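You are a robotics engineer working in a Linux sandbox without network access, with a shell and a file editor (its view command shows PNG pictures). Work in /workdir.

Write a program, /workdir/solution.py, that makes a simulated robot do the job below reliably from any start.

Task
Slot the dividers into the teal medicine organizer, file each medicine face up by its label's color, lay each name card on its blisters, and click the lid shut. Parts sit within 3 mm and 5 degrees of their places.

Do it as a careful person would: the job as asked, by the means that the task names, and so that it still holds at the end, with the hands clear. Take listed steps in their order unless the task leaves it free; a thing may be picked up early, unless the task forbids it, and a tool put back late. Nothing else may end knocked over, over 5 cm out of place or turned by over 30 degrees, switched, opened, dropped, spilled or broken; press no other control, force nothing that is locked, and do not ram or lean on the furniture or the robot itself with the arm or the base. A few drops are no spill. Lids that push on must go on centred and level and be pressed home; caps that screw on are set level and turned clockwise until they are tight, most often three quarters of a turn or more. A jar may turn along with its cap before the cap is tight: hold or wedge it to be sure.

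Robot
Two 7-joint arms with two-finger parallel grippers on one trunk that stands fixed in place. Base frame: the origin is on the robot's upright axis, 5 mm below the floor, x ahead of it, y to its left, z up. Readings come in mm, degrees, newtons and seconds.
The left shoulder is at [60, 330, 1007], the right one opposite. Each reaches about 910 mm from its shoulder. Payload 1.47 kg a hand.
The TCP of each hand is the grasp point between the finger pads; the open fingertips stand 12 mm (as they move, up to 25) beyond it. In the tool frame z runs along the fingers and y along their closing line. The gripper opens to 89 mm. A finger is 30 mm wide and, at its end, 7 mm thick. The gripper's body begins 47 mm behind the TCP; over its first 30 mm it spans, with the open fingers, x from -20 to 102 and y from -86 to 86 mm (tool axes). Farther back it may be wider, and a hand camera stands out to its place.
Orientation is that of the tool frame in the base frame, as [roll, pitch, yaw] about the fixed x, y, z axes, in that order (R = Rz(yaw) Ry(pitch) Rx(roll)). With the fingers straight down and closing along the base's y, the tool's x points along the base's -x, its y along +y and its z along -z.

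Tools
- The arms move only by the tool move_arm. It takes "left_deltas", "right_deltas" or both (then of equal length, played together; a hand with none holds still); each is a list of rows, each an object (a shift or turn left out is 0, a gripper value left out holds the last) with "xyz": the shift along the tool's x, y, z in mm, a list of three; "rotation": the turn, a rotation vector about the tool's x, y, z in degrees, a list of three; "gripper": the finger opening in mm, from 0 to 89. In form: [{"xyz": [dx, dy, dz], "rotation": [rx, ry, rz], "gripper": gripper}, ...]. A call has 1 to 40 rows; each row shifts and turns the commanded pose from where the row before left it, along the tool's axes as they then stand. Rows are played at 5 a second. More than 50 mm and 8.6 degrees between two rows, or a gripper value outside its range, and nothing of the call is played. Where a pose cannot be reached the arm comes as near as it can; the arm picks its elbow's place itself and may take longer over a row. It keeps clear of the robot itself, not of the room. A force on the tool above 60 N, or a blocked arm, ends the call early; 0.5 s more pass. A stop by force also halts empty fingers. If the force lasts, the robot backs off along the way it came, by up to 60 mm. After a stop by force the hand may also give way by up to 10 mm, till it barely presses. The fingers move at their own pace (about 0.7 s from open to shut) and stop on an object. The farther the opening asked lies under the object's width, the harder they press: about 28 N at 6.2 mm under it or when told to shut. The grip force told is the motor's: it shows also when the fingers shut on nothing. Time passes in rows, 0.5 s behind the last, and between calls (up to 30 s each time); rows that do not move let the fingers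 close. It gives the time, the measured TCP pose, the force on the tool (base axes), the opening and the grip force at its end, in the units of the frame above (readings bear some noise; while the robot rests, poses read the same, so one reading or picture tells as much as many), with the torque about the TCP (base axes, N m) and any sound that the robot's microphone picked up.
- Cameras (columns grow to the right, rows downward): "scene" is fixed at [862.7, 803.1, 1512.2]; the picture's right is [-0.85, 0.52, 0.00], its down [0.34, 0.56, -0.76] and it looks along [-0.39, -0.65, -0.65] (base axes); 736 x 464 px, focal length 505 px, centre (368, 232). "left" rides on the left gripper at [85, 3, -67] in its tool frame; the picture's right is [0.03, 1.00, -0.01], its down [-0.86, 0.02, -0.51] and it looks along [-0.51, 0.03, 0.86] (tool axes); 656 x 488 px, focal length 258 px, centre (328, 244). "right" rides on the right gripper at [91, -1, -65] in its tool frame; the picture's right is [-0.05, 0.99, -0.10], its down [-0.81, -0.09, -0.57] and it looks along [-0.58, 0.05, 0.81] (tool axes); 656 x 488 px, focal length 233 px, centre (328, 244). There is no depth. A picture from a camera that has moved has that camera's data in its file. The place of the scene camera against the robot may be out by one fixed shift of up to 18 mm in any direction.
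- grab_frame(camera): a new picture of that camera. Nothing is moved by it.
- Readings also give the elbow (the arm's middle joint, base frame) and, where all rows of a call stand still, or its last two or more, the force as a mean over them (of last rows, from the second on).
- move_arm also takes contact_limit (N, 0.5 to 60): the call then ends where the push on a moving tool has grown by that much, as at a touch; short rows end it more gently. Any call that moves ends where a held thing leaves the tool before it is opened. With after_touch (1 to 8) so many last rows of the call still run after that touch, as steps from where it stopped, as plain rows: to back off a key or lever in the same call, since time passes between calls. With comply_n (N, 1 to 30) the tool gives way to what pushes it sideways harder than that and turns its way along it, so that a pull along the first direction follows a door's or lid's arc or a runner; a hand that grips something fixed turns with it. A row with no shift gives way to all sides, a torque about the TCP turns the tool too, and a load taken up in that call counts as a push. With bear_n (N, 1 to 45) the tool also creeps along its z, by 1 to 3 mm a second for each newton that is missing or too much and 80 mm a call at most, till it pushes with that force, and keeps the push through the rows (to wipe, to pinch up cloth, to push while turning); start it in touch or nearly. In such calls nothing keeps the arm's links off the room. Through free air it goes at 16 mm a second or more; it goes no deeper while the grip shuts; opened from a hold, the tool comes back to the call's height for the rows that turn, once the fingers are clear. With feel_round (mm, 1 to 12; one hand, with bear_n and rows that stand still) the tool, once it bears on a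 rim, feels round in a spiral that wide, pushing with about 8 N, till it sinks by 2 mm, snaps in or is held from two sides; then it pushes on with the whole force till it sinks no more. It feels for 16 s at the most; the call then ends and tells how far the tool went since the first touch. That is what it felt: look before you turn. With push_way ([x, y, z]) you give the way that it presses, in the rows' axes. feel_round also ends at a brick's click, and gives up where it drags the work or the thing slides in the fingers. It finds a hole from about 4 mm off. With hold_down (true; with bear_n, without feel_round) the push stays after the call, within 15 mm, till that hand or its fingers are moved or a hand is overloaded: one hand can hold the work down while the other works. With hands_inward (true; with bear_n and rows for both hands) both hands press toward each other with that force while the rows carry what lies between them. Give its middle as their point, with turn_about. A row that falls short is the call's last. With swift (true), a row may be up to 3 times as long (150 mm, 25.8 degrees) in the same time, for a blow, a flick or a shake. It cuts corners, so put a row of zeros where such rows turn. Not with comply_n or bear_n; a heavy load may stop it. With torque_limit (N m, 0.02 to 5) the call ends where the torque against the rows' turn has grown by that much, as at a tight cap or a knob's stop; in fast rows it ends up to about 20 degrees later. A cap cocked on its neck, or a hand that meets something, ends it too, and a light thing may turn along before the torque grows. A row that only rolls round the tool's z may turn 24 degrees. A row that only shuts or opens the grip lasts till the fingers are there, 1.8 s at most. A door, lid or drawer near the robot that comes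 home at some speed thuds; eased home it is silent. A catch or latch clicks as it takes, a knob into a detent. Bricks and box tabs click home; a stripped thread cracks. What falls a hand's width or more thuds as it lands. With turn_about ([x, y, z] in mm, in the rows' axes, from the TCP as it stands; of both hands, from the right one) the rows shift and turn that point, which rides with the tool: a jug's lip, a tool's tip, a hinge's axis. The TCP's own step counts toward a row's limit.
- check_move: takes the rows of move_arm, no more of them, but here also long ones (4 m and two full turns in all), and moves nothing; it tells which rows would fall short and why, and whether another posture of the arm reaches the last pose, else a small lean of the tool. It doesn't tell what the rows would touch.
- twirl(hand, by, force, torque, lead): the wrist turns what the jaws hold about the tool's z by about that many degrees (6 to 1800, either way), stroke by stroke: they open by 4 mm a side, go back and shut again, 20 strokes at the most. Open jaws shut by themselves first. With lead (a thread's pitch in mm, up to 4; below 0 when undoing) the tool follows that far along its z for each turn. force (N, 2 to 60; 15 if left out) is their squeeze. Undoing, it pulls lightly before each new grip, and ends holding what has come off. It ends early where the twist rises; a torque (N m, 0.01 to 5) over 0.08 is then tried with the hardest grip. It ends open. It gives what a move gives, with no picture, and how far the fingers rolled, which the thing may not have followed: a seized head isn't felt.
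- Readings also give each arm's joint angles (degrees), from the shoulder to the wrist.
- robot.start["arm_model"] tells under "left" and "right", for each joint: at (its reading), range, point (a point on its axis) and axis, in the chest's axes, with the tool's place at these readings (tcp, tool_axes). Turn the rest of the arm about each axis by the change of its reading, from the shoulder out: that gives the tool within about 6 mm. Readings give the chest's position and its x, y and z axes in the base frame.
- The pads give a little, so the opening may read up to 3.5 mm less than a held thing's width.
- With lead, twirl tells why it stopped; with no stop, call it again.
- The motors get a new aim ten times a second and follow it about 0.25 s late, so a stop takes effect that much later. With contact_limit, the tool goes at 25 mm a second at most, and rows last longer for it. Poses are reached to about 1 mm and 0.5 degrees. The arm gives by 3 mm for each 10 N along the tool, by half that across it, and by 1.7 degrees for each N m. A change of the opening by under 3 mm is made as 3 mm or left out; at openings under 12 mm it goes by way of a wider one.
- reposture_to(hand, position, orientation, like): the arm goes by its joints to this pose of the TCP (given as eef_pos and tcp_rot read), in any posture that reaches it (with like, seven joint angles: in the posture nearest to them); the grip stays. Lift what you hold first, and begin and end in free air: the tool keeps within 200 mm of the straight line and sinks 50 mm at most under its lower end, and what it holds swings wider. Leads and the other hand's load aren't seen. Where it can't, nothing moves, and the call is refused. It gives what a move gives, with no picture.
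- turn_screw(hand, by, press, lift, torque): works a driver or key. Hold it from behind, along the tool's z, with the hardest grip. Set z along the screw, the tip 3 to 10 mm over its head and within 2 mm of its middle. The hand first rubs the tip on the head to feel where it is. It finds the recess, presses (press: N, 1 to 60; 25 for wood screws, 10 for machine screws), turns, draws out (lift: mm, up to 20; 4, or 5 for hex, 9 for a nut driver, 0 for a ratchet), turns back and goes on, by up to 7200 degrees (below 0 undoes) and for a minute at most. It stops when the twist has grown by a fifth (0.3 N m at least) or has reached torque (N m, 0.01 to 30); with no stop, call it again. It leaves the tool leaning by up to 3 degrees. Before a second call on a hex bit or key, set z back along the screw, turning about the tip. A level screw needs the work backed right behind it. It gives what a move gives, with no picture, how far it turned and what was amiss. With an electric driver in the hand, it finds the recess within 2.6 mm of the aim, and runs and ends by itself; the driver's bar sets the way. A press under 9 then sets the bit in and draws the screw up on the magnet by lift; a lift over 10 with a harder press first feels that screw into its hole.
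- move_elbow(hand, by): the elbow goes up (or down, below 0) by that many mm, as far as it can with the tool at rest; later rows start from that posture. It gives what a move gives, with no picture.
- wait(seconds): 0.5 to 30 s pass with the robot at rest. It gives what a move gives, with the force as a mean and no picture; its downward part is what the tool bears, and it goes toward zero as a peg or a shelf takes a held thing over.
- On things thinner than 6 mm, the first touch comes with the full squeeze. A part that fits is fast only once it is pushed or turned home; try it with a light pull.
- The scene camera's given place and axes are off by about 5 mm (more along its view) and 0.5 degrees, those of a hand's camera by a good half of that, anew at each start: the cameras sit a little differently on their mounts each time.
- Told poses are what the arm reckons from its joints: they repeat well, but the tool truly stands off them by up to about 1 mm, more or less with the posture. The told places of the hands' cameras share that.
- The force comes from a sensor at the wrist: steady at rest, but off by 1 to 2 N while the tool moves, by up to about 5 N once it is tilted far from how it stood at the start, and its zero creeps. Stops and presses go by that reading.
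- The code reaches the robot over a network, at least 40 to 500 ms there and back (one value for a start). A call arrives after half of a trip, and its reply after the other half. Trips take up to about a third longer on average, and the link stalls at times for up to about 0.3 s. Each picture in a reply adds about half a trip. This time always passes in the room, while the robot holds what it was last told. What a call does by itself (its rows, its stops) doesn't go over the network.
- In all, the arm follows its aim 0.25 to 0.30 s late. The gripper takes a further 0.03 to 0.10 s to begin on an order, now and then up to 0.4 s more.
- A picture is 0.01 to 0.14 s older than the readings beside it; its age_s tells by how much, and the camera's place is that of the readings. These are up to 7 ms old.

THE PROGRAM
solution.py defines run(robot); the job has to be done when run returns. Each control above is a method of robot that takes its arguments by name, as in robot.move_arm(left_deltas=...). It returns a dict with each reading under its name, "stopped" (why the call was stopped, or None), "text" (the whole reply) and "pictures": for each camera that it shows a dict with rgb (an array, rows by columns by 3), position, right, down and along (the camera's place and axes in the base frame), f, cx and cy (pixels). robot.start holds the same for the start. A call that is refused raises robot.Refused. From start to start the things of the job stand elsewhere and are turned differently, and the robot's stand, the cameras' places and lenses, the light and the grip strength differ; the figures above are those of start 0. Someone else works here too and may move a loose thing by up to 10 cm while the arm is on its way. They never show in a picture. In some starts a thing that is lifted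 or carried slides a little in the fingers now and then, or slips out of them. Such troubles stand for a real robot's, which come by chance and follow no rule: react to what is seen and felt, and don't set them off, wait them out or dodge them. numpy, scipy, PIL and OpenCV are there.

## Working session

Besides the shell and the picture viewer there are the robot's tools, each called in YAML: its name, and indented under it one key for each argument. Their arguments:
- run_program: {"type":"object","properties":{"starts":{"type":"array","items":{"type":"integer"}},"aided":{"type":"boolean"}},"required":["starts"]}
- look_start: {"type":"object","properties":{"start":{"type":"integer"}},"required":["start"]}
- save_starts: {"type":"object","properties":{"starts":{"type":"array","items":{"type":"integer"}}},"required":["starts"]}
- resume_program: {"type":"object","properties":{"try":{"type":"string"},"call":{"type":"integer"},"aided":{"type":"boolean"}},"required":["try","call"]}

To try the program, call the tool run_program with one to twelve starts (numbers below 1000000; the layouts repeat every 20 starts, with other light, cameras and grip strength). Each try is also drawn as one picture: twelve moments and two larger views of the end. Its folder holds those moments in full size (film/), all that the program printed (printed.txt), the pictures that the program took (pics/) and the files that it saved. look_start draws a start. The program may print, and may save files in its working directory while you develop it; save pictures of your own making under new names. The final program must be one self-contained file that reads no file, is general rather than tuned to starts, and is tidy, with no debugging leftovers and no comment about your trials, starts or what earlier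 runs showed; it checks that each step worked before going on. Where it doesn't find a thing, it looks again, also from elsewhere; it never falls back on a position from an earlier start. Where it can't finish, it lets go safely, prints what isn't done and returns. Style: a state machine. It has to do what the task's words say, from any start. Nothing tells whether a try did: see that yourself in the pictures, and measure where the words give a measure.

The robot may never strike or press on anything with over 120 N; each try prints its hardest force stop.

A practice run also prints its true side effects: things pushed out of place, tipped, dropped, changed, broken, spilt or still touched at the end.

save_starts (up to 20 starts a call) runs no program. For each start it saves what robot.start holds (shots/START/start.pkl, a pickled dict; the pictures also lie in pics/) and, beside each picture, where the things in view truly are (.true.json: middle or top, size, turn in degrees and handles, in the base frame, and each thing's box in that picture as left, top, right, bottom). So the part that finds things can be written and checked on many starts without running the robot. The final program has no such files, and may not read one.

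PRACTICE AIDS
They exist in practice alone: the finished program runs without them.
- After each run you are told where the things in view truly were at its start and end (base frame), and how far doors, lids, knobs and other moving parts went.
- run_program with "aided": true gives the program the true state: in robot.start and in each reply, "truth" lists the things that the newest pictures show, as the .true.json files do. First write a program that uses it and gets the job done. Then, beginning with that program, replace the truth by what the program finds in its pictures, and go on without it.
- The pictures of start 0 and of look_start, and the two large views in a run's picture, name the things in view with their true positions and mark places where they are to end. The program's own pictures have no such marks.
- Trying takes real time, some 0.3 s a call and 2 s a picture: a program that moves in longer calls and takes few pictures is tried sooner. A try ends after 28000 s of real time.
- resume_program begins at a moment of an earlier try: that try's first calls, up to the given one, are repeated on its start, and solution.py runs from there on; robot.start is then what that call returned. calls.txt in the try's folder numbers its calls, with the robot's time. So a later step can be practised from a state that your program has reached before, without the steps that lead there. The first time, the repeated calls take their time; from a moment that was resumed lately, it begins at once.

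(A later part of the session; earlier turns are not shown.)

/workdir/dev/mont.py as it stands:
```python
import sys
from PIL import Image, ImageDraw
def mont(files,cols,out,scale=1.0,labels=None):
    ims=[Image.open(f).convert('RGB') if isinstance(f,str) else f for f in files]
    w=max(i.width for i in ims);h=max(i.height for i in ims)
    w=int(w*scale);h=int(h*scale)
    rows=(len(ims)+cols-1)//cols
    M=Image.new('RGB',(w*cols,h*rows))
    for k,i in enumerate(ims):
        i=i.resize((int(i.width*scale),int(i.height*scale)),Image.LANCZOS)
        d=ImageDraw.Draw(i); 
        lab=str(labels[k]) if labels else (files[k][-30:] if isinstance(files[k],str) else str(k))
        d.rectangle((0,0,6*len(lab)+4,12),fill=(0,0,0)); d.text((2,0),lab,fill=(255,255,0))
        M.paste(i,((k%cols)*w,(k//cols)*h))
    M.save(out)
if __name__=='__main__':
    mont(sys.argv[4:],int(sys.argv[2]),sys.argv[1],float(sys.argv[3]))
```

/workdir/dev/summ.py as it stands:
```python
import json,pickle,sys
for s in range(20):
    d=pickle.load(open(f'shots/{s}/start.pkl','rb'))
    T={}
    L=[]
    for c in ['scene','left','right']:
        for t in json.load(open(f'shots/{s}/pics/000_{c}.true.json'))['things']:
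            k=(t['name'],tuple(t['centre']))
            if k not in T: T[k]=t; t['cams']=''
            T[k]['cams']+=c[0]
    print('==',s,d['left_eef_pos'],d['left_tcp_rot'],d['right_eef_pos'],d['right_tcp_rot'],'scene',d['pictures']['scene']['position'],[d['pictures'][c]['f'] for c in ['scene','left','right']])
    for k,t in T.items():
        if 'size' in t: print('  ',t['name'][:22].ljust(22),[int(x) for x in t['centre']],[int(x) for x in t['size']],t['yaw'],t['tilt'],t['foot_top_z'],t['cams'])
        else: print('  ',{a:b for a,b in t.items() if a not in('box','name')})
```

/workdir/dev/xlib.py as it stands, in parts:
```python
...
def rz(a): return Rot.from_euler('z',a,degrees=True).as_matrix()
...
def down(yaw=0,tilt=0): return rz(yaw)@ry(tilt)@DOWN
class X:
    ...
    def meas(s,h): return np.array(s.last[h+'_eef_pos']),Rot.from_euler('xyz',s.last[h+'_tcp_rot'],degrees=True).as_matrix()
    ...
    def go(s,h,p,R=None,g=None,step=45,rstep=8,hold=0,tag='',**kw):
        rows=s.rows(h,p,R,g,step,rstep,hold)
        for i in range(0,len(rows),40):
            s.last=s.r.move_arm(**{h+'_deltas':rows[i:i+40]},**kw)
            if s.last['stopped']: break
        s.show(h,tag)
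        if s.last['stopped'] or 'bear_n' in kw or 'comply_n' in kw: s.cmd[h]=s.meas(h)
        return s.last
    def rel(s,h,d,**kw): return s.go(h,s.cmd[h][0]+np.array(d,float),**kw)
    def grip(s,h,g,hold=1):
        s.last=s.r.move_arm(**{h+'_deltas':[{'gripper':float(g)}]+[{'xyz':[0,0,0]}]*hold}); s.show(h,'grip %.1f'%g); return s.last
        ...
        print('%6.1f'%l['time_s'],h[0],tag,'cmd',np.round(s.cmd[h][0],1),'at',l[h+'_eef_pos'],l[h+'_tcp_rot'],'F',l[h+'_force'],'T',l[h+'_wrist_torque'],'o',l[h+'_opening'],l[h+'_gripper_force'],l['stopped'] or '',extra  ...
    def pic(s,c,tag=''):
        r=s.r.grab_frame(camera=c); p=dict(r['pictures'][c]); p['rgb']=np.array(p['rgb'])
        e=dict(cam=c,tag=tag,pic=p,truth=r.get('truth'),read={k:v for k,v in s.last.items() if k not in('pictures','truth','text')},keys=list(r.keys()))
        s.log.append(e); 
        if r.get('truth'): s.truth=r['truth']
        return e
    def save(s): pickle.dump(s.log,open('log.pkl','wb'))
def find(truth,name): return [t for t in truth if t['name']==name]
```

```bash
cd /workdir && sed -i 's/for s in range(20):/for s in (map(int,sys.argv[1:]) if sys.argv[1:] else range(20)):/' dev/summ.py && python3 dev/summ.py 20 40 1000 500000 21 500001| cut -c1-150; cd runs/002_start0/pics; python3 ../../../dev/mont.py ../../../tmp/a.png 3 1.0 006_right.png 008_right.png 010_right.png 015_right.png 017_right.png 021_right.png 023_right.png 025_right.png 027_right.png; ls
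```

```text
== 20 [451.8, 453.0, 1086.8] [-179.9, 0.1, -180.0] [391.0, -23.7, 1140.9] [180.0, 0.0, -180.0] scene [ 965.4 -354.7 1503.6] [530.6, 242.4, 224.6]
   teal medicine organize [544, 198, 846] [230, 151, 42] -99.0 0 [825.0, 867.0] slr
   white divider          [505, 38, 843] [2, 69, 36] 126.0 0 [825.0, 861.0] slr
   white divider          [534, -9, 848] [2, 69, 36] 126.0 0 [830.0, 866.0] slr
   white divider          [553, -35, 848] [2, 69, 36] 126.0 0 [830.0, 866.0] slr
   white divider          [571, -61, 848] [2, 69, 36] 126.0 0 [830.0, 866.0] slr
   cold and cough carton  [491, 491, 837] [54, 32, 24] 44.0 0 [825.0, 849.0] slr
   antacid tub            [550, 478, 841] [38, 38, 32] -92.0 0 [825.0, 857.0] slr
   lip gel pot            [611, 391, 837] [35, 35, 24] -134.0 0 [825.0, 849.0] slr
   blue blister bundle    [461, 562, 836] [48, 32, 21] 87.0 0 [825.0, 846.0] slr
   cramp relief card      [665, -131, 841] [50, 38, 2] -92.0 0 [840.0, 841.0] slr
   green blister bundle   [556, 554, 836] [48, 32, 21] -50.0 0 [825.0, 846.0] slr
   gas relief card        [672, 27, 841] [50, 38, 2] -92.0 0 [840.0, 841.0] slr
   pink blister bundle    [499, 379, 836] [48, 32, 21] 179.0 0 [825.0, 846.0] slr
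   allergy relief card    [669, -52, 841] [50, 38, 2] -92.0 0 [840.0, 841.0] slr
   divider holder         [543, -22, 833] [128, 60, 15] -54.0 0 [825.0, 840.0] slr
   {'centre': [716.0, 417.0, 844.0], 'handles': [[716.0, 417.0, 846.0]], 'moves': 'slides', 'axis': [0.0, 0.0, -1.0], 'now': -0.0, 'shut_open': [0.0, 
== 40 [378.9, 379.0, 1164.5] [-179.9, 0.1, 179.9] [391.3, -11.8, 1160.6] [179.9, 0.1, -179.9] scene [ 534.2 -427.9 1610.6] [482.8, 224.1, 219.8]
   teal medicine organize [544, 198, 846] [230, 151, 42] -99.0 0 [825.0, 867.0] slr
   white divider          [505, 38, 843] [2, 69, 36] 126.0 0 [825.0, 861.0] slr
   white divider          [534, -9, 848] [2, 69, 36] 126.0 0 [830.0, 866.0] slr
   white divider          [553, -35, 848] [2, 69, 36] 126.0 0 [830.0, 866.0] slr
   white divider          [571, -61, 848] [2, 69, 36] 126.0 0 [830.0, 866.0] slr
   cold and cough carton  [491, 491, 837] [54, 32, 24] 44.0 0 [825.0, 849.0] slr
   antacid tub            [550, 478, 841] [38, 38, 32] -92.0 0 [825.0, 857.0] slr
   lip gel pot            [611, 391, 837] [35, 35, 24] -134.0 0 [825.0, 849.0] slr
   blue blister bundle    [461, 562, 836] [48, 32, 21] 87.0 0 [825.0, 846.0] slr
   cramp relief card      [665, -131, 841] [50, 38, 2] -92.0 0 [840.0, 841.0] slr
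   green blister bundle   [556, 554, 836] [48, 32, 21] -50.0 0 [825.0, 846.0] slr
   gas relief card        [672, 27, 841] [50, 38, 2] -92.0 0 [840.0, 841.0] slr
   pink blister bundle    [499, 379, 836] [48, 32, 21] 179.0 0 [825.0, 846.0] slr
   allergy relief card    [669, -52, 841] [50, 38, 2] -92.0 0 [840.0, 841.0] slr
   divider holder         [543, -22, 833] [128, 60, 15] -54.0 0 [825.0, 840.0] slr
   {'centre': [664.0, 179.0, 936.0], 'handles': [[706.0, 173.0, 1005.0]], 'moves': 'turns', 'axis': [0.16, 0.99, 0.0], 'pivot': [621.0, 186.0, 868.0],
== 1000 [468.8, 433.3, 1092.8] [180.0, 0.1, 180.0] [391.4, -5.6, 1167.2] [-180.0, 0.0, 180.0] scene [ 979.   367.3 1717.4] [637.4, 218.4, 210.6]
   teal medicine organize [544, 198, 846] [230, 151, 42] -99.0 0 [825.0, 867.0] slr
   white divider          [505, 38, 843] [2, 69, 36] 126.0 0 [825.0, 861.0] slr
   white divider          [534, -9, 848] [2, 69, 36] 126.0 0 [830.0, 866.0] slr
   white divider          [553, -35, 848] [2, 69, 36] 126.0 0 [830.0, 866.0] slr
   white divider          [571, -61, 848] [2, 69, 36] 126.0 0 [830.0, 866.0] slr
   cold and cough carton  [491, 491, 837] [54, 32, 24] 44.0 0 [825.0, 849.0] slr
   antacid tub            [550, 478, 841] [38, 38, 32] -92.0 0 [825.0, 857.0] slr
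   lip gel pot            [611, 391, 837] [35, 35, 24] -134.0 0 [825.0, 849.0] slr
   blue blister bundle    [461, 562, 836] [48, 32, 21] 87.0 0 [825.0, 846.0] slr
   cramp relief card      [665, -131, 841] [50, 38, 2] -92.0 0 [840.0, 841.0] slr
   green blister bundle   [556, 554, 836] [48, 32, 21] -50.0 0 [825.0, 846.0] slr
   gas relief card        [672, 27, 841] [50, 38, 2] -92.0 0 [840.0, 841.0] slr
   pink blister bundle    [499, 379, 836] [48, 32, 21] 179.0 0 [825.0, 846.0] slr
   allergy relief card    [669, -52, 841] [50, 38, 2] -92.0 0 [840.0, 841.0] slr
   {'centre': [716.0, 417.0, 844.0], 'handles': [[716.0, 417.0, 846.0]], 'moves': 'slides', 'axis': [0.0, 0.0, -1.0], 'now': -0.0, 'shut_open': [0.0, 
   {'centre': [664.0, 179.0, 936.0], 'handles': [[706.0, 173.0, 1005.0]], 'moves': 'turns', 'axis': [0.16, 0.99, 0.0], 'pivot': [621.0, 186.0, 868.0],
== 500000 [361.9, 288.2, 1091.8] [179.9, -0.2, 179.8] [462.4, -16.6, 1114.6] [180.0, 0.0, 180.0] scene [ 776.  -471.9 1496.1] [489.0, 230.6, 237.5]
   teal medicine organize [544, 198, 846] [230, 151, 42] -99.0 0 [825.0, 867.0] slr
   white divider          [505, 38, 843] [2, 69, 36] 126.0 0 [825.0, 861.0] slr
   white divider          [534, -9, 848] [2, 69, 36] 126.0 0 [830.0, 866.0] slr
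   white divider          [553, -35, 848] [2, 69, 36] 126.0 0 [830.0, 866.0] slr
   white divider          [571, -61, 848] [2, 69, 36] 126.0 0 [830.0, 866.0] slr
   cold and cough carton  [491, 491, 837] [54, 32, 24] 44.0 0 [825.0, 849.0] slr
   antacid tub            [550, 478, 841] [38, 38, 32] -92.0 0 [825.0, 857.0] slr
   lip gel pot            [611, 391, 837] [35, 35, 24] -134.0 0 [825.0, 849.0] slr
   blue blister bundle    [461, 562, 836] [48, 32, 21] 87.0 0 [825.0, 846.0] slr
   cramp relief card      [665, -131, 841] [50, 38, 2] -92.0 0 [840.0, 841.0] slr
   green blister bundle   [556, 554, 836] [48, 32, 21] -50.0 0 [825.0, 846.0] slr
   gas relief card        [672, 27, 841] [50, 38, 2] -92.0 0 [840.0, 841.0] slr
   pink blister bundle    [499, 379, 836] [48, 32, 21] 179.0 0 [825.0, 846.0] slr
   allergy relief card    [669, -52, 841] [50, 38, 2] -92.0 0 [840.0, 841.0] slr
   divider holder         [543, -22, 833] [128, 60, 15] -54.0 0 [825.0, 840.0] slr
   {'centre': [664.0, 179.0, 936.0], 'handles': [[706.0, 173.0, 1005.0]], 'moves': 'turns', 'axis': [0.16, 0.99, 0.0], 'pivot': [621.0, 186.0, 868.0],
== 21 [388.2, 252.5, 1080.8] [-180.0, 0.1, -180.0] [381.6, -88.6, 1134.7] [179.9, 0.1, -180.0] scene [ 893.8 -254.8 1685.4] [510.3, 250.9, 226.0]
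   teal medicine organize [537, 139, 850] [230, 151, 42] -90.0 0 [829.0, 871.0] slr
   white divider          [496, -84, 852] [2, 69, 36] 93.0 0 [834.0, 870.0] slr
   white divider          [497, -116, 852] [2, 69, 36] 93.0 0 [834.0, 870.0] slr
   white divider          [499, -148, 852] [2, 69, 36] 93.0 0 [834.0, 870.0] slr
   white divider          [501, -180, 852] [2, 69, 36] 93.0 0 [834.0, 870.0] slr
   cold and cough carton  [600, 419, 841] [54, 32, 24] 138.0 0 [829.0, 853.0] slr
   antacid tub            [446, 296, 845] [38, 38, 32] -154.0 0 [829.0, 861.0] slr
   lip gel pot            [495, 454, 841] [35, 35, 24] 22.0 0 [829.0, 853.0] slr
   blue blister bundle    [546, 498, 839] [48, 32, 21] -180.0 0 [829.0, 850.0] slr
   cramp relief card      [615, -231, 844] [50, 38, 2] -102.0 0 [843.0, 844.0] slr
   green blister bundle   [436, 406, 839] [48, 32, 21] -87.0 0 [829.0, 850.0] slr
   gas relief card        [650, -62, 844] [50, 38, 2] -102.0 0 [843.0, 844.0] slr
   pink blister bundle    [590, 348, 839] [48, 32, 21] -177.0 0 [829.0, 850.0] slr
   allergy relief card    [633, -146, 844] [50, 38, 2] -102.0 0 [843.0, 844.0] slr
   divider holder         [498, -132, 836] [128, 60, 15] -87.0 0 [829.0, 844.0] slr
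   {'centre': [658.0, 140.0, 940.0], 'handles': [[701.0, 140.0, 1009.0]], 'moves': 'turns', 'axis': [0.0, 1.0, 0.0], 'pivot': [614.0, 139.0, 872.0], '
== 500001 [333.7, 204.1, 1175.5] [-180.0, 0.0, 179.9] [375.0, -112.1, 1156.4] [-180.0, 0.0, -180.0] scene [ 970.7 -119.4 1692.9] [570.8, 210.7, 252.3]
   teal medicine organize [537, 139, 850] [230, 151, 42] -90.0 0 [829.0, 871.0] slr
   white divider          [496, -84, 852] [2, 69, 36] 93.0 0 [834.0, 870.0] slr
   white divider          [498, -116, 852] [2, 69, 36] 93.0 0 [834.0, 870.0] slr
   white divider          [499, -148, 852] [2, 69, 36] 93.0 0 [834.0, 870.0] slr
   white divider          [501, -180, 852] [2, 69, 36] 93.0 0 [834.0, 870.0] slr
   cold and cough carton  [600, 419, 841] [54, 32, 24] 138.0 0 [829.0, 853.0] slr
   antacid tub            [446, 296, 845] [38, 38, 32] -154.0 0 [829.0, 861.0] slr
   lip gel pot            [495, 454, 841] [35, 35, 24] 22.0 0 [829.0, 853.0] slr
   blue blister bundle    [546, 498, 839] [48, 32, 21] -180.0 0 [829.0, 850.0] slr
   cramp relief card      [615, -231, 844] [50, 38, 2] -102.0 0 [843.0, 844.0] slr
   green blister bundle   [436, 406, 839] [48, 32, 21] -87.0 0 [829.0, 850.0] slr
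   gas relief card        [650, -62, 844] [50, 38, 2] -102.0 0 [843.0, 844.0] slr
   pink blister bundle    [590, 348, 839] [48, 32, 21] -177.0 0 [829.0, 850.0] slr
   allergy relief card    [633, -146, 844] [50, 38, 2] -102.0 0 [843.0, 844.0] slr
   divider holder         [498, -132, 836] [128, 60, 15] -87.0 0 [829.0, 844.0] slr
   {'centre': [658.0, 140.0, 940.0], 'handles': [[701.0, 140.0, 1009.0]], 'moves': 'turns', 'axis': [0.0, 1.0, 0.0], 'pivot': [614.0, 140.0, 872.0], '
000_left.json
000_left.png
000_right.json
000_right.png
000_scene.json
000_scene.png
003_right.json
003_right.png
006_right.json
006_right.png
008_right.json
008_right.png
010_right.json
010_right.png
012_right.json
012_right.png
015_right.json
015_right.png
017_right.json
017_right.png
019_right.json
019_right.png
022_right.json
022_right.png
024_right.json
024_right.png
027_right.json
027_right.png
029_right.json
029_right.png
031_right.json
031_right.png
032_scene.json
032_scene.png
035_right.json
035_right.png
038_right.json
038_right.png
040_right.json
040_right.png
042_right.json
042_right.png
044_right.json
044_right.png
048_left.json
048_left.png
050_left.json
050_left.png
054_left.json
054_left.png
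056_left.json
056_left.png
060_left.json
060_left.png
062_left.json
062_left.png
065_left.json
065_left.png
068_left.json
068_left.pngTraceback (most recent call last):
  File "/workdir/runs/002_start0/pics/../../../dev/mont.py", line 17, in <module>
    mont(sys.argv[4:],int(sys.argv[2]),sys.argv[1],float(sys.argv[3]))
    ~~~~^^^^^^^^^^^^^^^^^^^^^^^^^^^^^^^^^^^^^^^^^^^^^^^^^^^^^^^^^^^^^^
  File "/workdir/runs/002_start0/pics/../../../dev/mont.py", line 4, in mont
    ims=[Image.open(f).convert('RGB') if isinstance(f,str) else f for f in files]
         ~~~~~~~~~~^^^
    fp = builtins.open(filename, "rb")
FileNotFoundError: [Errno 2] No such file or directory: '021_right.png'
```

```bash
cd /workdir/runs/002_start0/pics; python3 ../../../dev/mont.py ../../../tmp/a.png 3 1.0 006_right.png 008_right.png 015_right.png 017_right.png 027_right.png 038_right.png 040_right.png 044_right.png 050_left.png 056_left.png 062_left.png 065_left.png
```

```text
(no output)
```

View /workdir/tmp/a.png

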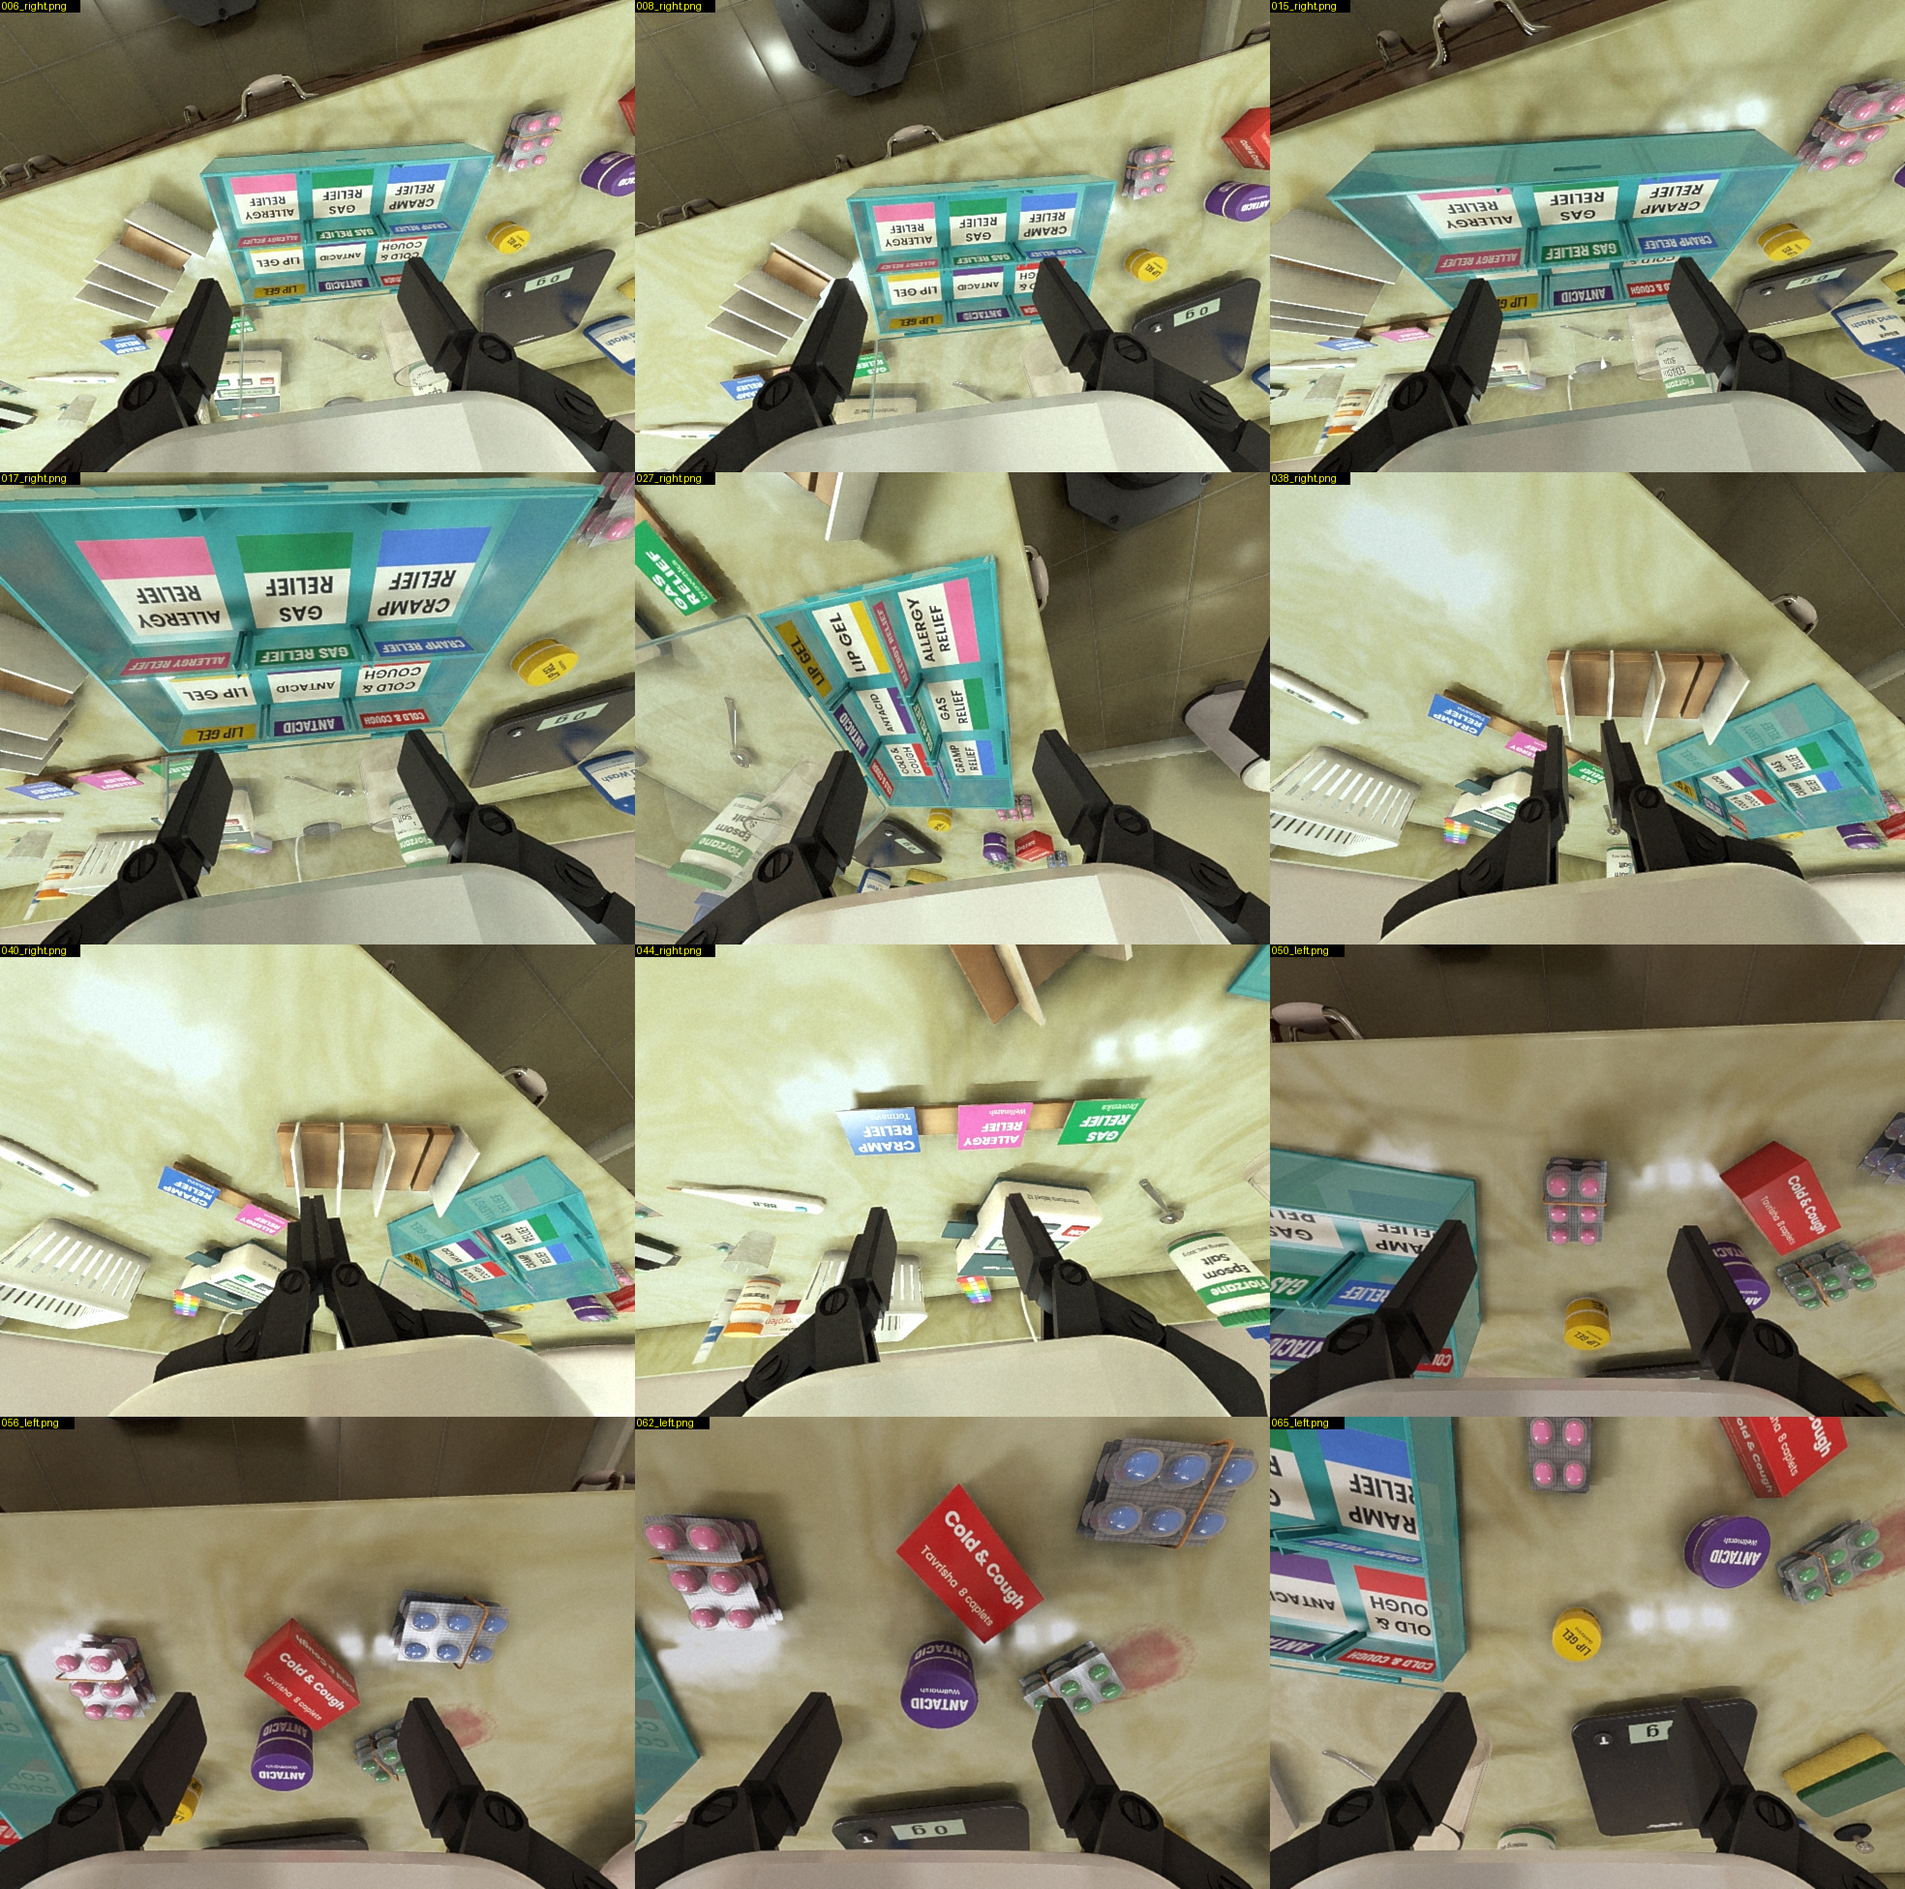

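```bash
cd /workdir && python3 - <<'E'
s=open('dev/xlib.py').read()
s=s.replace("""        if s.last['stopped'] or 'bear_n' in kw or 'comply_n' in kw: s.cmd[h]=s.meas(h)""","""        if s.last['stopped'] or 'bear_n' in kw or 'comply_n' in kw or np.linalg.norm(s.cmd[h][0]-s.meas(h)[0])>6: s.cmd[h]=s.meas(h)""")
s=s.replace("""    def pic(s,c""","""        for ln in l['text'].split('\\n'):
            if not ln.startswith(('time_s','left_','right_','chest','truth')) and 'joints allow' not in ln: print('      TEXT',ln[:300])
    def pic(s,c""")
open('dev/xlib.py','w').write(s)
E
cat > dev/e2.py <<'E'
def run(robot):
    x=X(robot); T=robot.start['truth']
    o=find(T,'teal medicine organizer')[0]; c=np.array(o['centre']); z0=o['foot_top_z'][0]; yaw=o['yaw']+90
    def O(a,b,z): return np.array([*(c+rz(yaw)@[a,b,0])[:2],z0+z])
    try:
        x.go('left',[400,350,1080])
        for h in ['right','left']:
            for (a,b,z,yw,tl) in [(0,0,160,0,0),(40,0,130,0,0),(40,0,75,0,0),(40,-38,75,0,0),(40,38,75,0,0),(65,0,100,0,10),(0,-38,75,0,-20),(-36,38,75,0,0),(30,0,100,40,0),(30,0,100,-40,0),(-20,0,100,80,0),(-20,0,100,-80,0),(-90,0,80,0,-35)]:
                x.go(h,O(a,b,z),down(yaw+yw,tl),g=89 if abs(yw)<60 else 40); e=x.pic(h,str((a,b,z,yw,tl)))
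            x.go(h,O(-60,0,200),down(yaw))
            x.go(h,[330,350 if h=='left' else -430,z0+150],down(0))
            for g in (89,70,50,35,20,8,0):
                x.grip(h,g); x.pic(h,'g%d'%g)
        # fingertip reach against opening, on the bare counter
        h='right'
        for g in (0,10,20,35,50,70,89):
            x.go(h,[400,-400,z0+32],down(0),g=g,hold=3)
            x.rel(h,[0,0,-30],contact_limit=2,step=1,tag='touch %d'%g)
            x.rel(h,[0,0,0],hold=3)
            x.rel(h,[0,0,10])
        x.go(h,[400,-400,z0+120],down(0),g=20)
        d=find(T,'white divider')[0]
        x.go(h,[*d['centre'][:2],z0+90],down(d['yaw']-90)); x.pic(h)
        x.go(h,[*d['centre'][:2],z0+41+25-16],step=10); x.pic(h)
        x.grip(h,0,3); x.pic(h)
        x.rel(h,[0,0,5],step=2); x.rel(h,[0,0,40],step=10); x.pic(h)
        x.go(h,O(-37,-38,95),down(yaw)); x.pic(h)
        x.go(h,O(-37,-38,88),down(yaw)); x.pic(h)
        x.go(h,O(-37,-38,45),step=2,contact_limit=3); x.pic(h)
        x.pic('scene')
    finally: x.save()
E
cat dev/xlib.py dev/e2.py > solution.py
```

```text
(no output)
```

run_program:
  starts: [9]
  aided: true

```text
start 9: the program ran to its end; ended at 171 s after 130 calls; force stops 0; side effects: mc divider is still touched; picture: runs/004_start9/film.png
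truly, at the start (base frame, mm): teal medicine organizer middle [430.0, -10.0, 844.0], turned -87.0 degrees; white divider middle [384.0, -173.0, 846.0], turned 98.0 degrees; white divider middle [389.0, -205.0, 846.0], turned 98.0 degrees; white divider middle [393.0, -236.0, 846.0], turned 98.0 degrees; white divider middle [398.0, -268.0, 846.0], turned 98.0 degrees; cold and cough carton middle [477.0, 166.0, 835.0], turned -10.0 degrees; antacid tub middle [376.0, 195.0, 839.0], turned -144.0 degrees; lip gel pot middle [362.0, 307.0, 835.0], turned -78.0 degrees; blue blister bundle middle [551.0, 355.0, 834.0], turned 73.0 degrees; cramp relief card middle [529.0, -345.0, 838.0], turned -85.0 degrees; green blister bundle middle [376.0, 373.0, 834.0], turned -109.0 degrees; gas relief card middle [516.0, -192.0, 838.0], turned -85.0 degrees; pink blister bundle middle [474.0, 242.0, 834.0], turned 90.0 degrees; allergy relief card middle [523.0, -268.0, 838.0], turned -85.0 degrees; teal medicine organizer lid middle [551.0, -5.0, 934.0], turned to 122.0 degrees (shut 0.0, open 122.0); divider holder middle [391.0, -221.0, 831.0], turned -82.0 degrees
truly, at the end (base frame, mm): teal medicine organizer middle [450.0, 13.0, 844.0], turned -94.0 degrees; white divider middle [395.0, -50.0, 883.0], turned 93.0 degrees; white divider middle [389.0, -205.0, 846.0], turned 98.0 degrees; white divider middle [393.0, -236.0, 846.0], turned 98.0 degrees; white divider middle [398.0, -268.0, 846.0], turned 98.0 degrees; cold and cough carton middle [477.0, 166.0, 835.0], turned -10.0 degrees; antacid tub middle [376.0, 195.0, 839.0], turned -144.0 degrees; lip gel pot middle [362.0, 307.0, 835.0], turned -78.0 degrees; blue blister bundle middle [551.0, 355.0,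 834.0], turned 73.0 degrees; cramp relief card middle [529.0, -345.0, 838.0], turned -85.0 degrees; green blister bundle middle [376.0, 373.0, 834.0], turned -109.0 degrees; gas relief card middle [516.0, -192.0, 838.0], turned -85.0 degrees; pink blister bundle middle [474.0, 242.0, 834.0], turned 90.0 degrees; allergy relief card middle [523.0, -268.0, 838.0], turned -85.0 degrees; teal medicine organizer lid middle [570.0, 5.0, 934.0], turned to 122.0 degrees (shut 0.0, open 122.0); divider holder middle [391.0, -220.0, 831.0], turned -82.0 degrees
truly, parts that move: teal medicine organizer lid turns from 0 (shut) to 122 (open) degrees: 122 at the start, 122 to 122 on the way, 122 at the end; left drawer slides from 0 (shut) to 340 (open) mm: 0 at the start, 0 to 0 on the way, 0 at the end
topped in row 22 (right hand): the force on the tool changed by as much as was asked; the commanded pose now lies on the row's line, as far along as the tool got {'stopped in row 22 (right hand)': "the force on the tool changed by as much as was asked; the commanded pose now lies on the row's line, as far along as the tool got"}
      TEXT stopped in row 22 (right hand): the force on the tool changed by as much as was asked; the commanded pose now lies on the row's line, as far along as the tool got
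 154.9 r  cmd [ 399.9 -399.9  835.6] at [399.9, -399.9, 835.6] [179.9, -0.4, -179.9] F [0.2, 0.2, 0.2] T [-0.05, 0.02, 0.01] o 88.8 0.0  
 155.8 r  cmd [ 399.9 -399.9  845.6] at [399.4, -399.5, 845.5] [179.9, -0.3, -179.9] F [0.1, 0.2, 0.1] T [-0.03, 0.02, 0.0] o 88.8 0.1  
 157.4 r  cmd [ 400. -400.  943.] at [399.0, -399.1, 943.1] [179.8, 0.2, -179.9] F [0.3, 0.2, 0.0] T [-0.03, 0.05, 0.0] o 20.0 0.0  
 159.3 r  cmd [ 384. -173.  913.] at [383.9, -172.4, 912.9] [-179.7, 0.0, -172.2] F [0.2, 0.1, 0.2] T [-0.02, 0.01, 0.0] o 20.0 0.0  
 161.2 r  cmd [ 384. -173.  873.] at [384.0, -172.6, 873.1] [-179.9, 0.0, -172.1] F [0.1, 0.2, 0.1] T [-0.04, 0.02, 0.0] o 19.6 0.0  
 163.2 r grip 0.0 cmd [ 384. -173.  873.] at [383.9, -172.6, 873.3] [-179.9, 0.1, -172.1] F [0.1, 0.2, 0.1] T [-0.03, 0.01, 0.01] o 2.0 21.1  
 164.8 r  cmd [ 384. -173.  878.] at [383.5, -172.5, 877.4] [-179.9, 0.0, -172.1] F [-0.1, 0.3, 0.0] T [-0.04, -0.02, 0.0] o 2.0 21.1  
 166.4 r  cmd [ 384. -173.  918.] at [383.7, -172.8, 918.0] [-179.9, 0.0, -172.1] F [0.0, 0.3, -0.1] T [-0.05, 0.01, -0.01] o 2.0 21.7  
 168.0 r  cmd [395.  -49.9 918. ] at [394.9, -49.6, 917.6] [-179.9, 0.1, -176.9] F [0.3, 0.0, -0.2] T [-0.01, 0.05, 0.0] o 2.0 21.1  
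 169.3 r  cmd [395.  -49.9 911. ] at [394.9, -49.6, 911.0] [-179.9, 0.1, -176.8] F [0.1, 0.3, 0.3] T [-0.05, 0.03, 0.01] o 2.0 20.8  
 170.8 r  cmd [395.  -49.9 868. ] at [395.0, -49.7, 910.3] [-180.0, 0.1, -176.8] F [0.0, 0.1, 0.5] T [-0.02, 0.03, 0.01] o 2.0 21.1 stopped in row 3 (right hand): the force on the tool changed by as much as was asked; the commanded pose now lies on the row's line, as far along as the tool got {'stopped in row 3 (right hand)': "the force on the tool changed by as much as was asked; the commanded pose now lies on the row's line, as far along as the tool got"}
      TEXT stopped in row 3 (right hand): the force on the tool changed by as much as was asked; the commanded pose now lies on the row's line, as far along as the tool got
```

```bash
cd /workdir; grep -v TEXT runs/004_start9/printed.txt | cut -c1-165 | awk 'NR<=17 || (NR>=47 && NR<=75)'; python3 -c "
import pickle
L=pickle.load(open('runs/004_start9/log.pkl','rb'))
last=None
for i,e in enumerate(L):
    o=[ (t['centre'],t['yaw']) for t in e['truth'] if t['name']=='teal medicine organizer']
    if o and o!=last: print(i,e['cam'],e['tag'],o); last=o
"
```

```text
   1.9 l  cmd [ 400.  350. 1080.] at [399.6, 351.1, 1079.2] [-179.8, -0.1, -180.0] F [0.2, -0.2, 0.2] T [0.03, 0.03, 0.0] o 88.8 0.0  
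   3.6 r  cmd [430. -10. 983.] at [430.6, -10.0, 983.8] [-179.7, 0.0, -177.2] F [0.2, 0.0, 0.5] T [0.0, 0.02, -0.01] o 88.8 0.0  
   5.1 r  cmd [469.9  -7.9 953. ] at [470.2, -7.7, 953.2] [-179.8, 0.0, -177.1] F [0.2, 0.3, 0.2] T [-0.04, 0.02, 0.0] o 88.8 0.0  
   6.5 r  cmd [469.9  -7.9 898. ] at [470.2, -8.1, 897.9] [-179.8, 0.0, -177.1] F [-0.1, 0.3, 0.2] T [-0.04, -0.02, 0.0] o 88.8 0.0  
   7.7 r  cmd [471.9 -45.9 898. ] at [471.8, -45.2, 897.7] [-179.9, 0.0, -177.0] F [0.0, 0.2, -0.1] T [-0.01, 0.02, 0.0] o 88.8 0.0  
   9.2 r  cmd [468.  30. 898.] at [468.2, 30.6, 898.0] [-179.7, 0.0, -177.2] F [0.3, 0.0, -0.1] T [0.01, 0.04, 0.0] o 88.8 0.1  
  10.8 r  cmd [494.9  -6.6 923. ] at [494.2, -6.4, 923.3] [179.9, -10.0, -177.0] F [0.5, -0.2, 0.0] T [0.02, 0.06, 0.0] o 88.8 0.1  
  12.8 r  cmd [432.  -47.9 898. ] at [432.4, -47.9, 898.5] [180.0, 20.3, -176.9] F [0.1, 0.3, -0.2] T [-0.04, 0.01, -0.02] o 88.8 0.0  
  14.4 r  cmd [392.1  26.1 898. ] at [392.2, 26.2, 898.3] [179.9, 0.1, -177.2] F [0.2, 0.2, 0.0] T [-0.04, 0.02, 0.0] o 88.8 0.0  
  16.7 r  cmd [460.   -8.4 923. ] at [459.1, -6.9, 923.2] [-179.8, 0.1, -136.9] F [0.2, 0.8, -0.6] T [-0.07, 0.03, 0.0] o 88.8 0.1  
  19.9 r  cmd [460.   -8.4 923. ] at [460.1, -8.3, 923.2] [180.0, -0.1, 142.9] F [-0.1, 0.3, 0.1] T [-0.03, 0.0, 0.0] o 88.8 0.1  
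  25.0 r  cmd [410. -11. 923.] at [410.2, -10.8, 923.1] [-179.9, -0.2, -97.2] F [0.1, 0.0, 0.1] T [0.0, 0.02, 0.0] o 39.6 0.1  
  30.4 r  cmd [410. -11. 923.] at [409.5, -10.2, 923.1] [180.0, 0.0, 103.0] F [0.1, 0.2, 0.2] T [-0.05, 0.02, 0.0] o 39.6 0.0  
  33.6 r  cmd [340.1 -14.7 903. ] at [339.5, -14.2, 903.5] [180.0, 35.2, -176.7] F [0.0, -0.1, 0.3] T [0.01, 0.03, 0.01] o 88.8 0.1  
  35.6 r  cmd [ 370.1  -13.1 1023. ] at [369.2, -11.8, 1023.0] [180.0, 0.0, -177.0] F [-0.3, 0.2, 0.1] T [-0.03, -0.02, 0.0] o 88.8 0.1  
  39.2 r  cmd [ 330. -430.  973.] at [331.4, -429.5, 973.3] [-179.8, 0.2, -179.9] F [0.1, 0.2, -0.1] T [-0.03, 0.02, 0.0] o 88.8 0.0  
  41.2 r grip 89.0 cmd [ 330. -430.  973.] at [330.4, -429.6, 973.5] [-179.9, 0.2, -179.9] F [0.1, 0.1, 0.2] T [-0.02, 0.03, 0.01] o 88.8 0.0  
 109.9 r touch 0 cmd [ 400. -400.  825.] at [400.7, -399.8, 847.7] [-179.9, 0.2, -179.9] F [-0.1, 0.0, 0.7] T [-0.05, 0.04, 0.01] o 0.0 20.1 stopped in row 10 (right
 111.5 r  cmd [ 400.7 -399.8  847.7] at [400.8, -399.8, 847.7] [-179.9, 0.2, -179.9] F [0.0, 0.3, 0.2] T [-0.05, 0.01, 0.01] o 0.0 20.6  
 112.4 r  cmd [ 400.7 -399.8  857.7] at [400.5, -399.7, 857.6] [-179.8, 0.2, -179.9] F [0.1, 0.2, 0.0] T [-0.03, 0.03, 0.0] o 0.0 20.7  
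 114.0 r  cmd [ 400. -400.  855.] at [399.7, -400.3, 854.7] [179.7, 0.0, -179.9] F [0.3, 0.5, 0.1] T [-0.07, 0.05, 0.0] o 10.0 0.1  
 116.5 r touch 10 cmd [ 400. -400.  825.] at [400.0, -400.0, 848.5] [179.7, 0.0, -179.9] F [0.0, 0.3, 0.2] T [-0.05, 0.02, 0.0] o 10.0 0.0 stopped in row 9 (right ha
 118.0 r  cmd [ 400.  -400.   848.5] at [400.0, -400.1, 848.5] [179.7, 0.0, -179.9] F [0.0, 0.2, 0.0] T [-0.03, 0.0, 0.0] o 10.0 0.1  
 119.0 r  cmd [ 400.  -400.   858.5] at [399.7, -399.9, 857.9] [179.7, 0.1, -179.9] F [0.2, 0.3, -0.1] T [-0.05, 0.03, -0.01] o 10.0 0.0  
 120.6 r  cmd [ 400. -400.  855.] at [399.8, -400.1, 854.8] [-179.7, -0.2, -180.0] F [0.2, 0.2, 0.1] T [-0.03, 0.03, 0.0] o 20.0 0.1  
 123.0 r touch 20 cmd [ 400. -400.  825.] at [400.0, -399.7, 848.5] [-179.7, -0.3, -179.9] F [0.3, 0.2, 0.1] T [-0.03, 0.06, 0.01] o 20.0 0.0 stopped in row 8 (right
 124.5 r  cmd [ 400.  -399.7  848.5] at [400.1, -399.8, 848.5] [-179.7, -0.2, -180.0] F [0.3, 0.2, 0.1] T [-0.04, 0.05, 0.0] o 20.0 0.1  
 125.4 r  cmd [ 400.  -399.7  858.5] at [399.7, -399.7, 858.6] [-179.7, -0.2, -180.0] F [-0.1, 0.3, 0.0] T [-0.05, -0.01, -0.01] o 20.0 0.1  
 127.0 r  cmd [ 400. -400.  855.] at [399.8, -400.3, 855.1] [179.7, 0.1, 179.5] F [0.2, 0.3, 0.1] T [-0.05, 0.03, 0.0] o 34.8 0.0  
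 129.6 r touch 35 cmd [ 400. -400.  825.] at [399.8, -400.6, 847.9] [179.7, 0.0, 179.5] F [0.1, 0.4, 0.2] T [-0.06, 0.03, 0.0] o 34.8 0.1 stopped in row 9 (right han
 131.1 r  cmd [ 399.8 -400.6  847.9] at [399.8, -400.6, 847.9] [179.7, 0.1, 179.5] F [0.2, 0.3, -0.1] T [-0.05, 0.03, 0.0] o 34.8 0.0  
 132.1 r  cmd [ 399.8 -400.6  857.9] at [399.7, -400.1, 857.6] [179.7, 0.1, 179.5] F [0.2, 0.2, 0.0] T [-0.03, 0.03, 0.0] o 34.8 0.2  
 133.6 r  cmd [ 400. -400.  855.] at [399.4, -399.8, 854.7] [-179.8, 0.2, -180.0] F [0.2, 0.3, 0.0] T [-0.04, 0.03, 0.0] o 50.0 0.1  
 136.5 r touch 50 cmd [ 400. -400.  825.] at [399.5, -399.2, 846.3] [-179.9, 0.2, -179.9] F [0.1, 0.4, 0.2] T [-0.05, 0.03, 0.01] o 50.0 0.1 stopped in row 11 (right
 138.0 r  cmd [ 399.5 -399.2  846.3] at [399.6, -399.3, 846.3] [-179.8, 0.2, -180.0] F [0.1, 0.4, 0.1] T [-0.06, 0.03, 0.01] o 50.0 0.0  
 139.0 r  cmd [ 399.5 -399.2  856.3] at [399.4, -399.4, 856.0] [-179.8, 0.3, -180.0] F [0.1, 0.3, 0.4] T [-0.05, 0.02, -0.01] o 50.0 0.0  
 140.5 r  cmd [ 400. -400.  855.] at [399.7, -400.2, 854.9] [-179.8, 0.2, -179.9] F [0.3, 0.3, 0.1] T [-0.05, 0.05, 0.0] o 70.0 0.1  
 144.2 r touch 70 cmd [ 400. -400.  825.] at [400.7, -400.7, 842.0] [-179.9, 0.2, -179.9] F [0.1, 0.1, 0.5] T [-0.03, 0.03, 0.01] o 70.0 0.0 stopped in row 15 (right
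 145.8 r  cmd [ 400.7 -400.7  842. ] at [400.7, -400.7, 842.1] [-179.8, 0.2, -179.9] F [0.0, 0.1, 0.3] T [-0.02, 0.02, 0.01] o 70.0 0.1  
 146.7 r  cmd [ 400.7 -400.7  852. ] at [400.4, -400.2, 852.1] [-179.8, 0.3, -179.9] F [0.0, 0.3, -0.2] T [-0.06, 0.0, 0.0] o 70.0 0.0  
 148.3 r  cmd [ 400. -400.  855.] at [399.4, -399.7, 855.2] [179.9, -0.4, -179.9] F [0.1, 0.3, -0.3] T [-0.04, 0.02, 0.0] o 88.8 0.1  
 153.3 r touch 89 cmd [ 400. -400.  825.] at [399.9, -399.9, 835.6] [179.9, -0.4, -179.9] F [0.0, 0.4, 0.2] T [-0.05, 0.02, 0.0] o 88.8 0.1 stopped in row 22 (right 
 154.9 r  cmd [ 399.9 -399.9  835.6] at [399.9, -399.9, 835.6] [179.9, -0.4, -179.9] F [0.2, 0.2, 0.2] T [-0.05, 0.02, 0.01] o 88.8 0.0  
 155.8 r  cmd [ 399.9 -399.9  845.6] at [399.4, -399.5, 845.5] [179.9, -0.3, -179.9] F [0.1, 0.2, 0.1] T [-0.03, 0.02, 0.0] o 88.8 0.1  
 157.4 r  cmd [ 400. -400.  943.] at [399.0, -399.1, 943.1] [179.8, 0.2, -179.9] F [0.3, 0.2, 0.0] T [-0.03, 0.05, 0.0] o 20.0 0.0  
 159.3 r  cmd [ 384. -173.  913.] at [383.9, -172.4, 912.9] [-179.7, 0.0, -172.2] F [0.2, 0.1, 0.2] T [-0.02, 0.01, 0.0] o 20.0 0.0  
0 right (0, 0, 160, 0, 0) [([430.0, -10.0, 844.0], -87.0)]
2 right (40, 0, 75, 0, 0) [([450.0, 13.0, 844.0], -94.0)]
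```

```bash
cd /workdir/runs/004_start9/pics; ls | grep png | tr '\n' ' '; python3 ../../../dev/mont.py ../../../tmp/a.png 3 1.0 $(ls *_right.png | sed -n '2,4p;5p;7p;14p')
```

```text
000_left.png 000_right.png 000_scene.png 003_right.png 006_right.png 008_right.png 010_right.png 012_right.png 015_right.png 017_right.png 019_right.png 022_right.png 024_right.png 027_right.png 030_right.png 032_right.png 038_right.png 040_right.png 042_right.png 045_right.png 047_right.png 049_right.png 051_right.png 054_left.png 056_left.png 059_left.png 061_left.png 064_left.png 066_left.png 068_left.png 071_left.png 073_left.png 076_left.png 078_left.png 081_left.png 083_left.png 088_left.png 091_left.png 093_left.png 095_left.png 098_left.png 100_left.png 102_left.png 140_right.png 142_right.png 145_right.png 148_right.png 150_right.png 152_right.png 154_right.png 155_scene.png 
```

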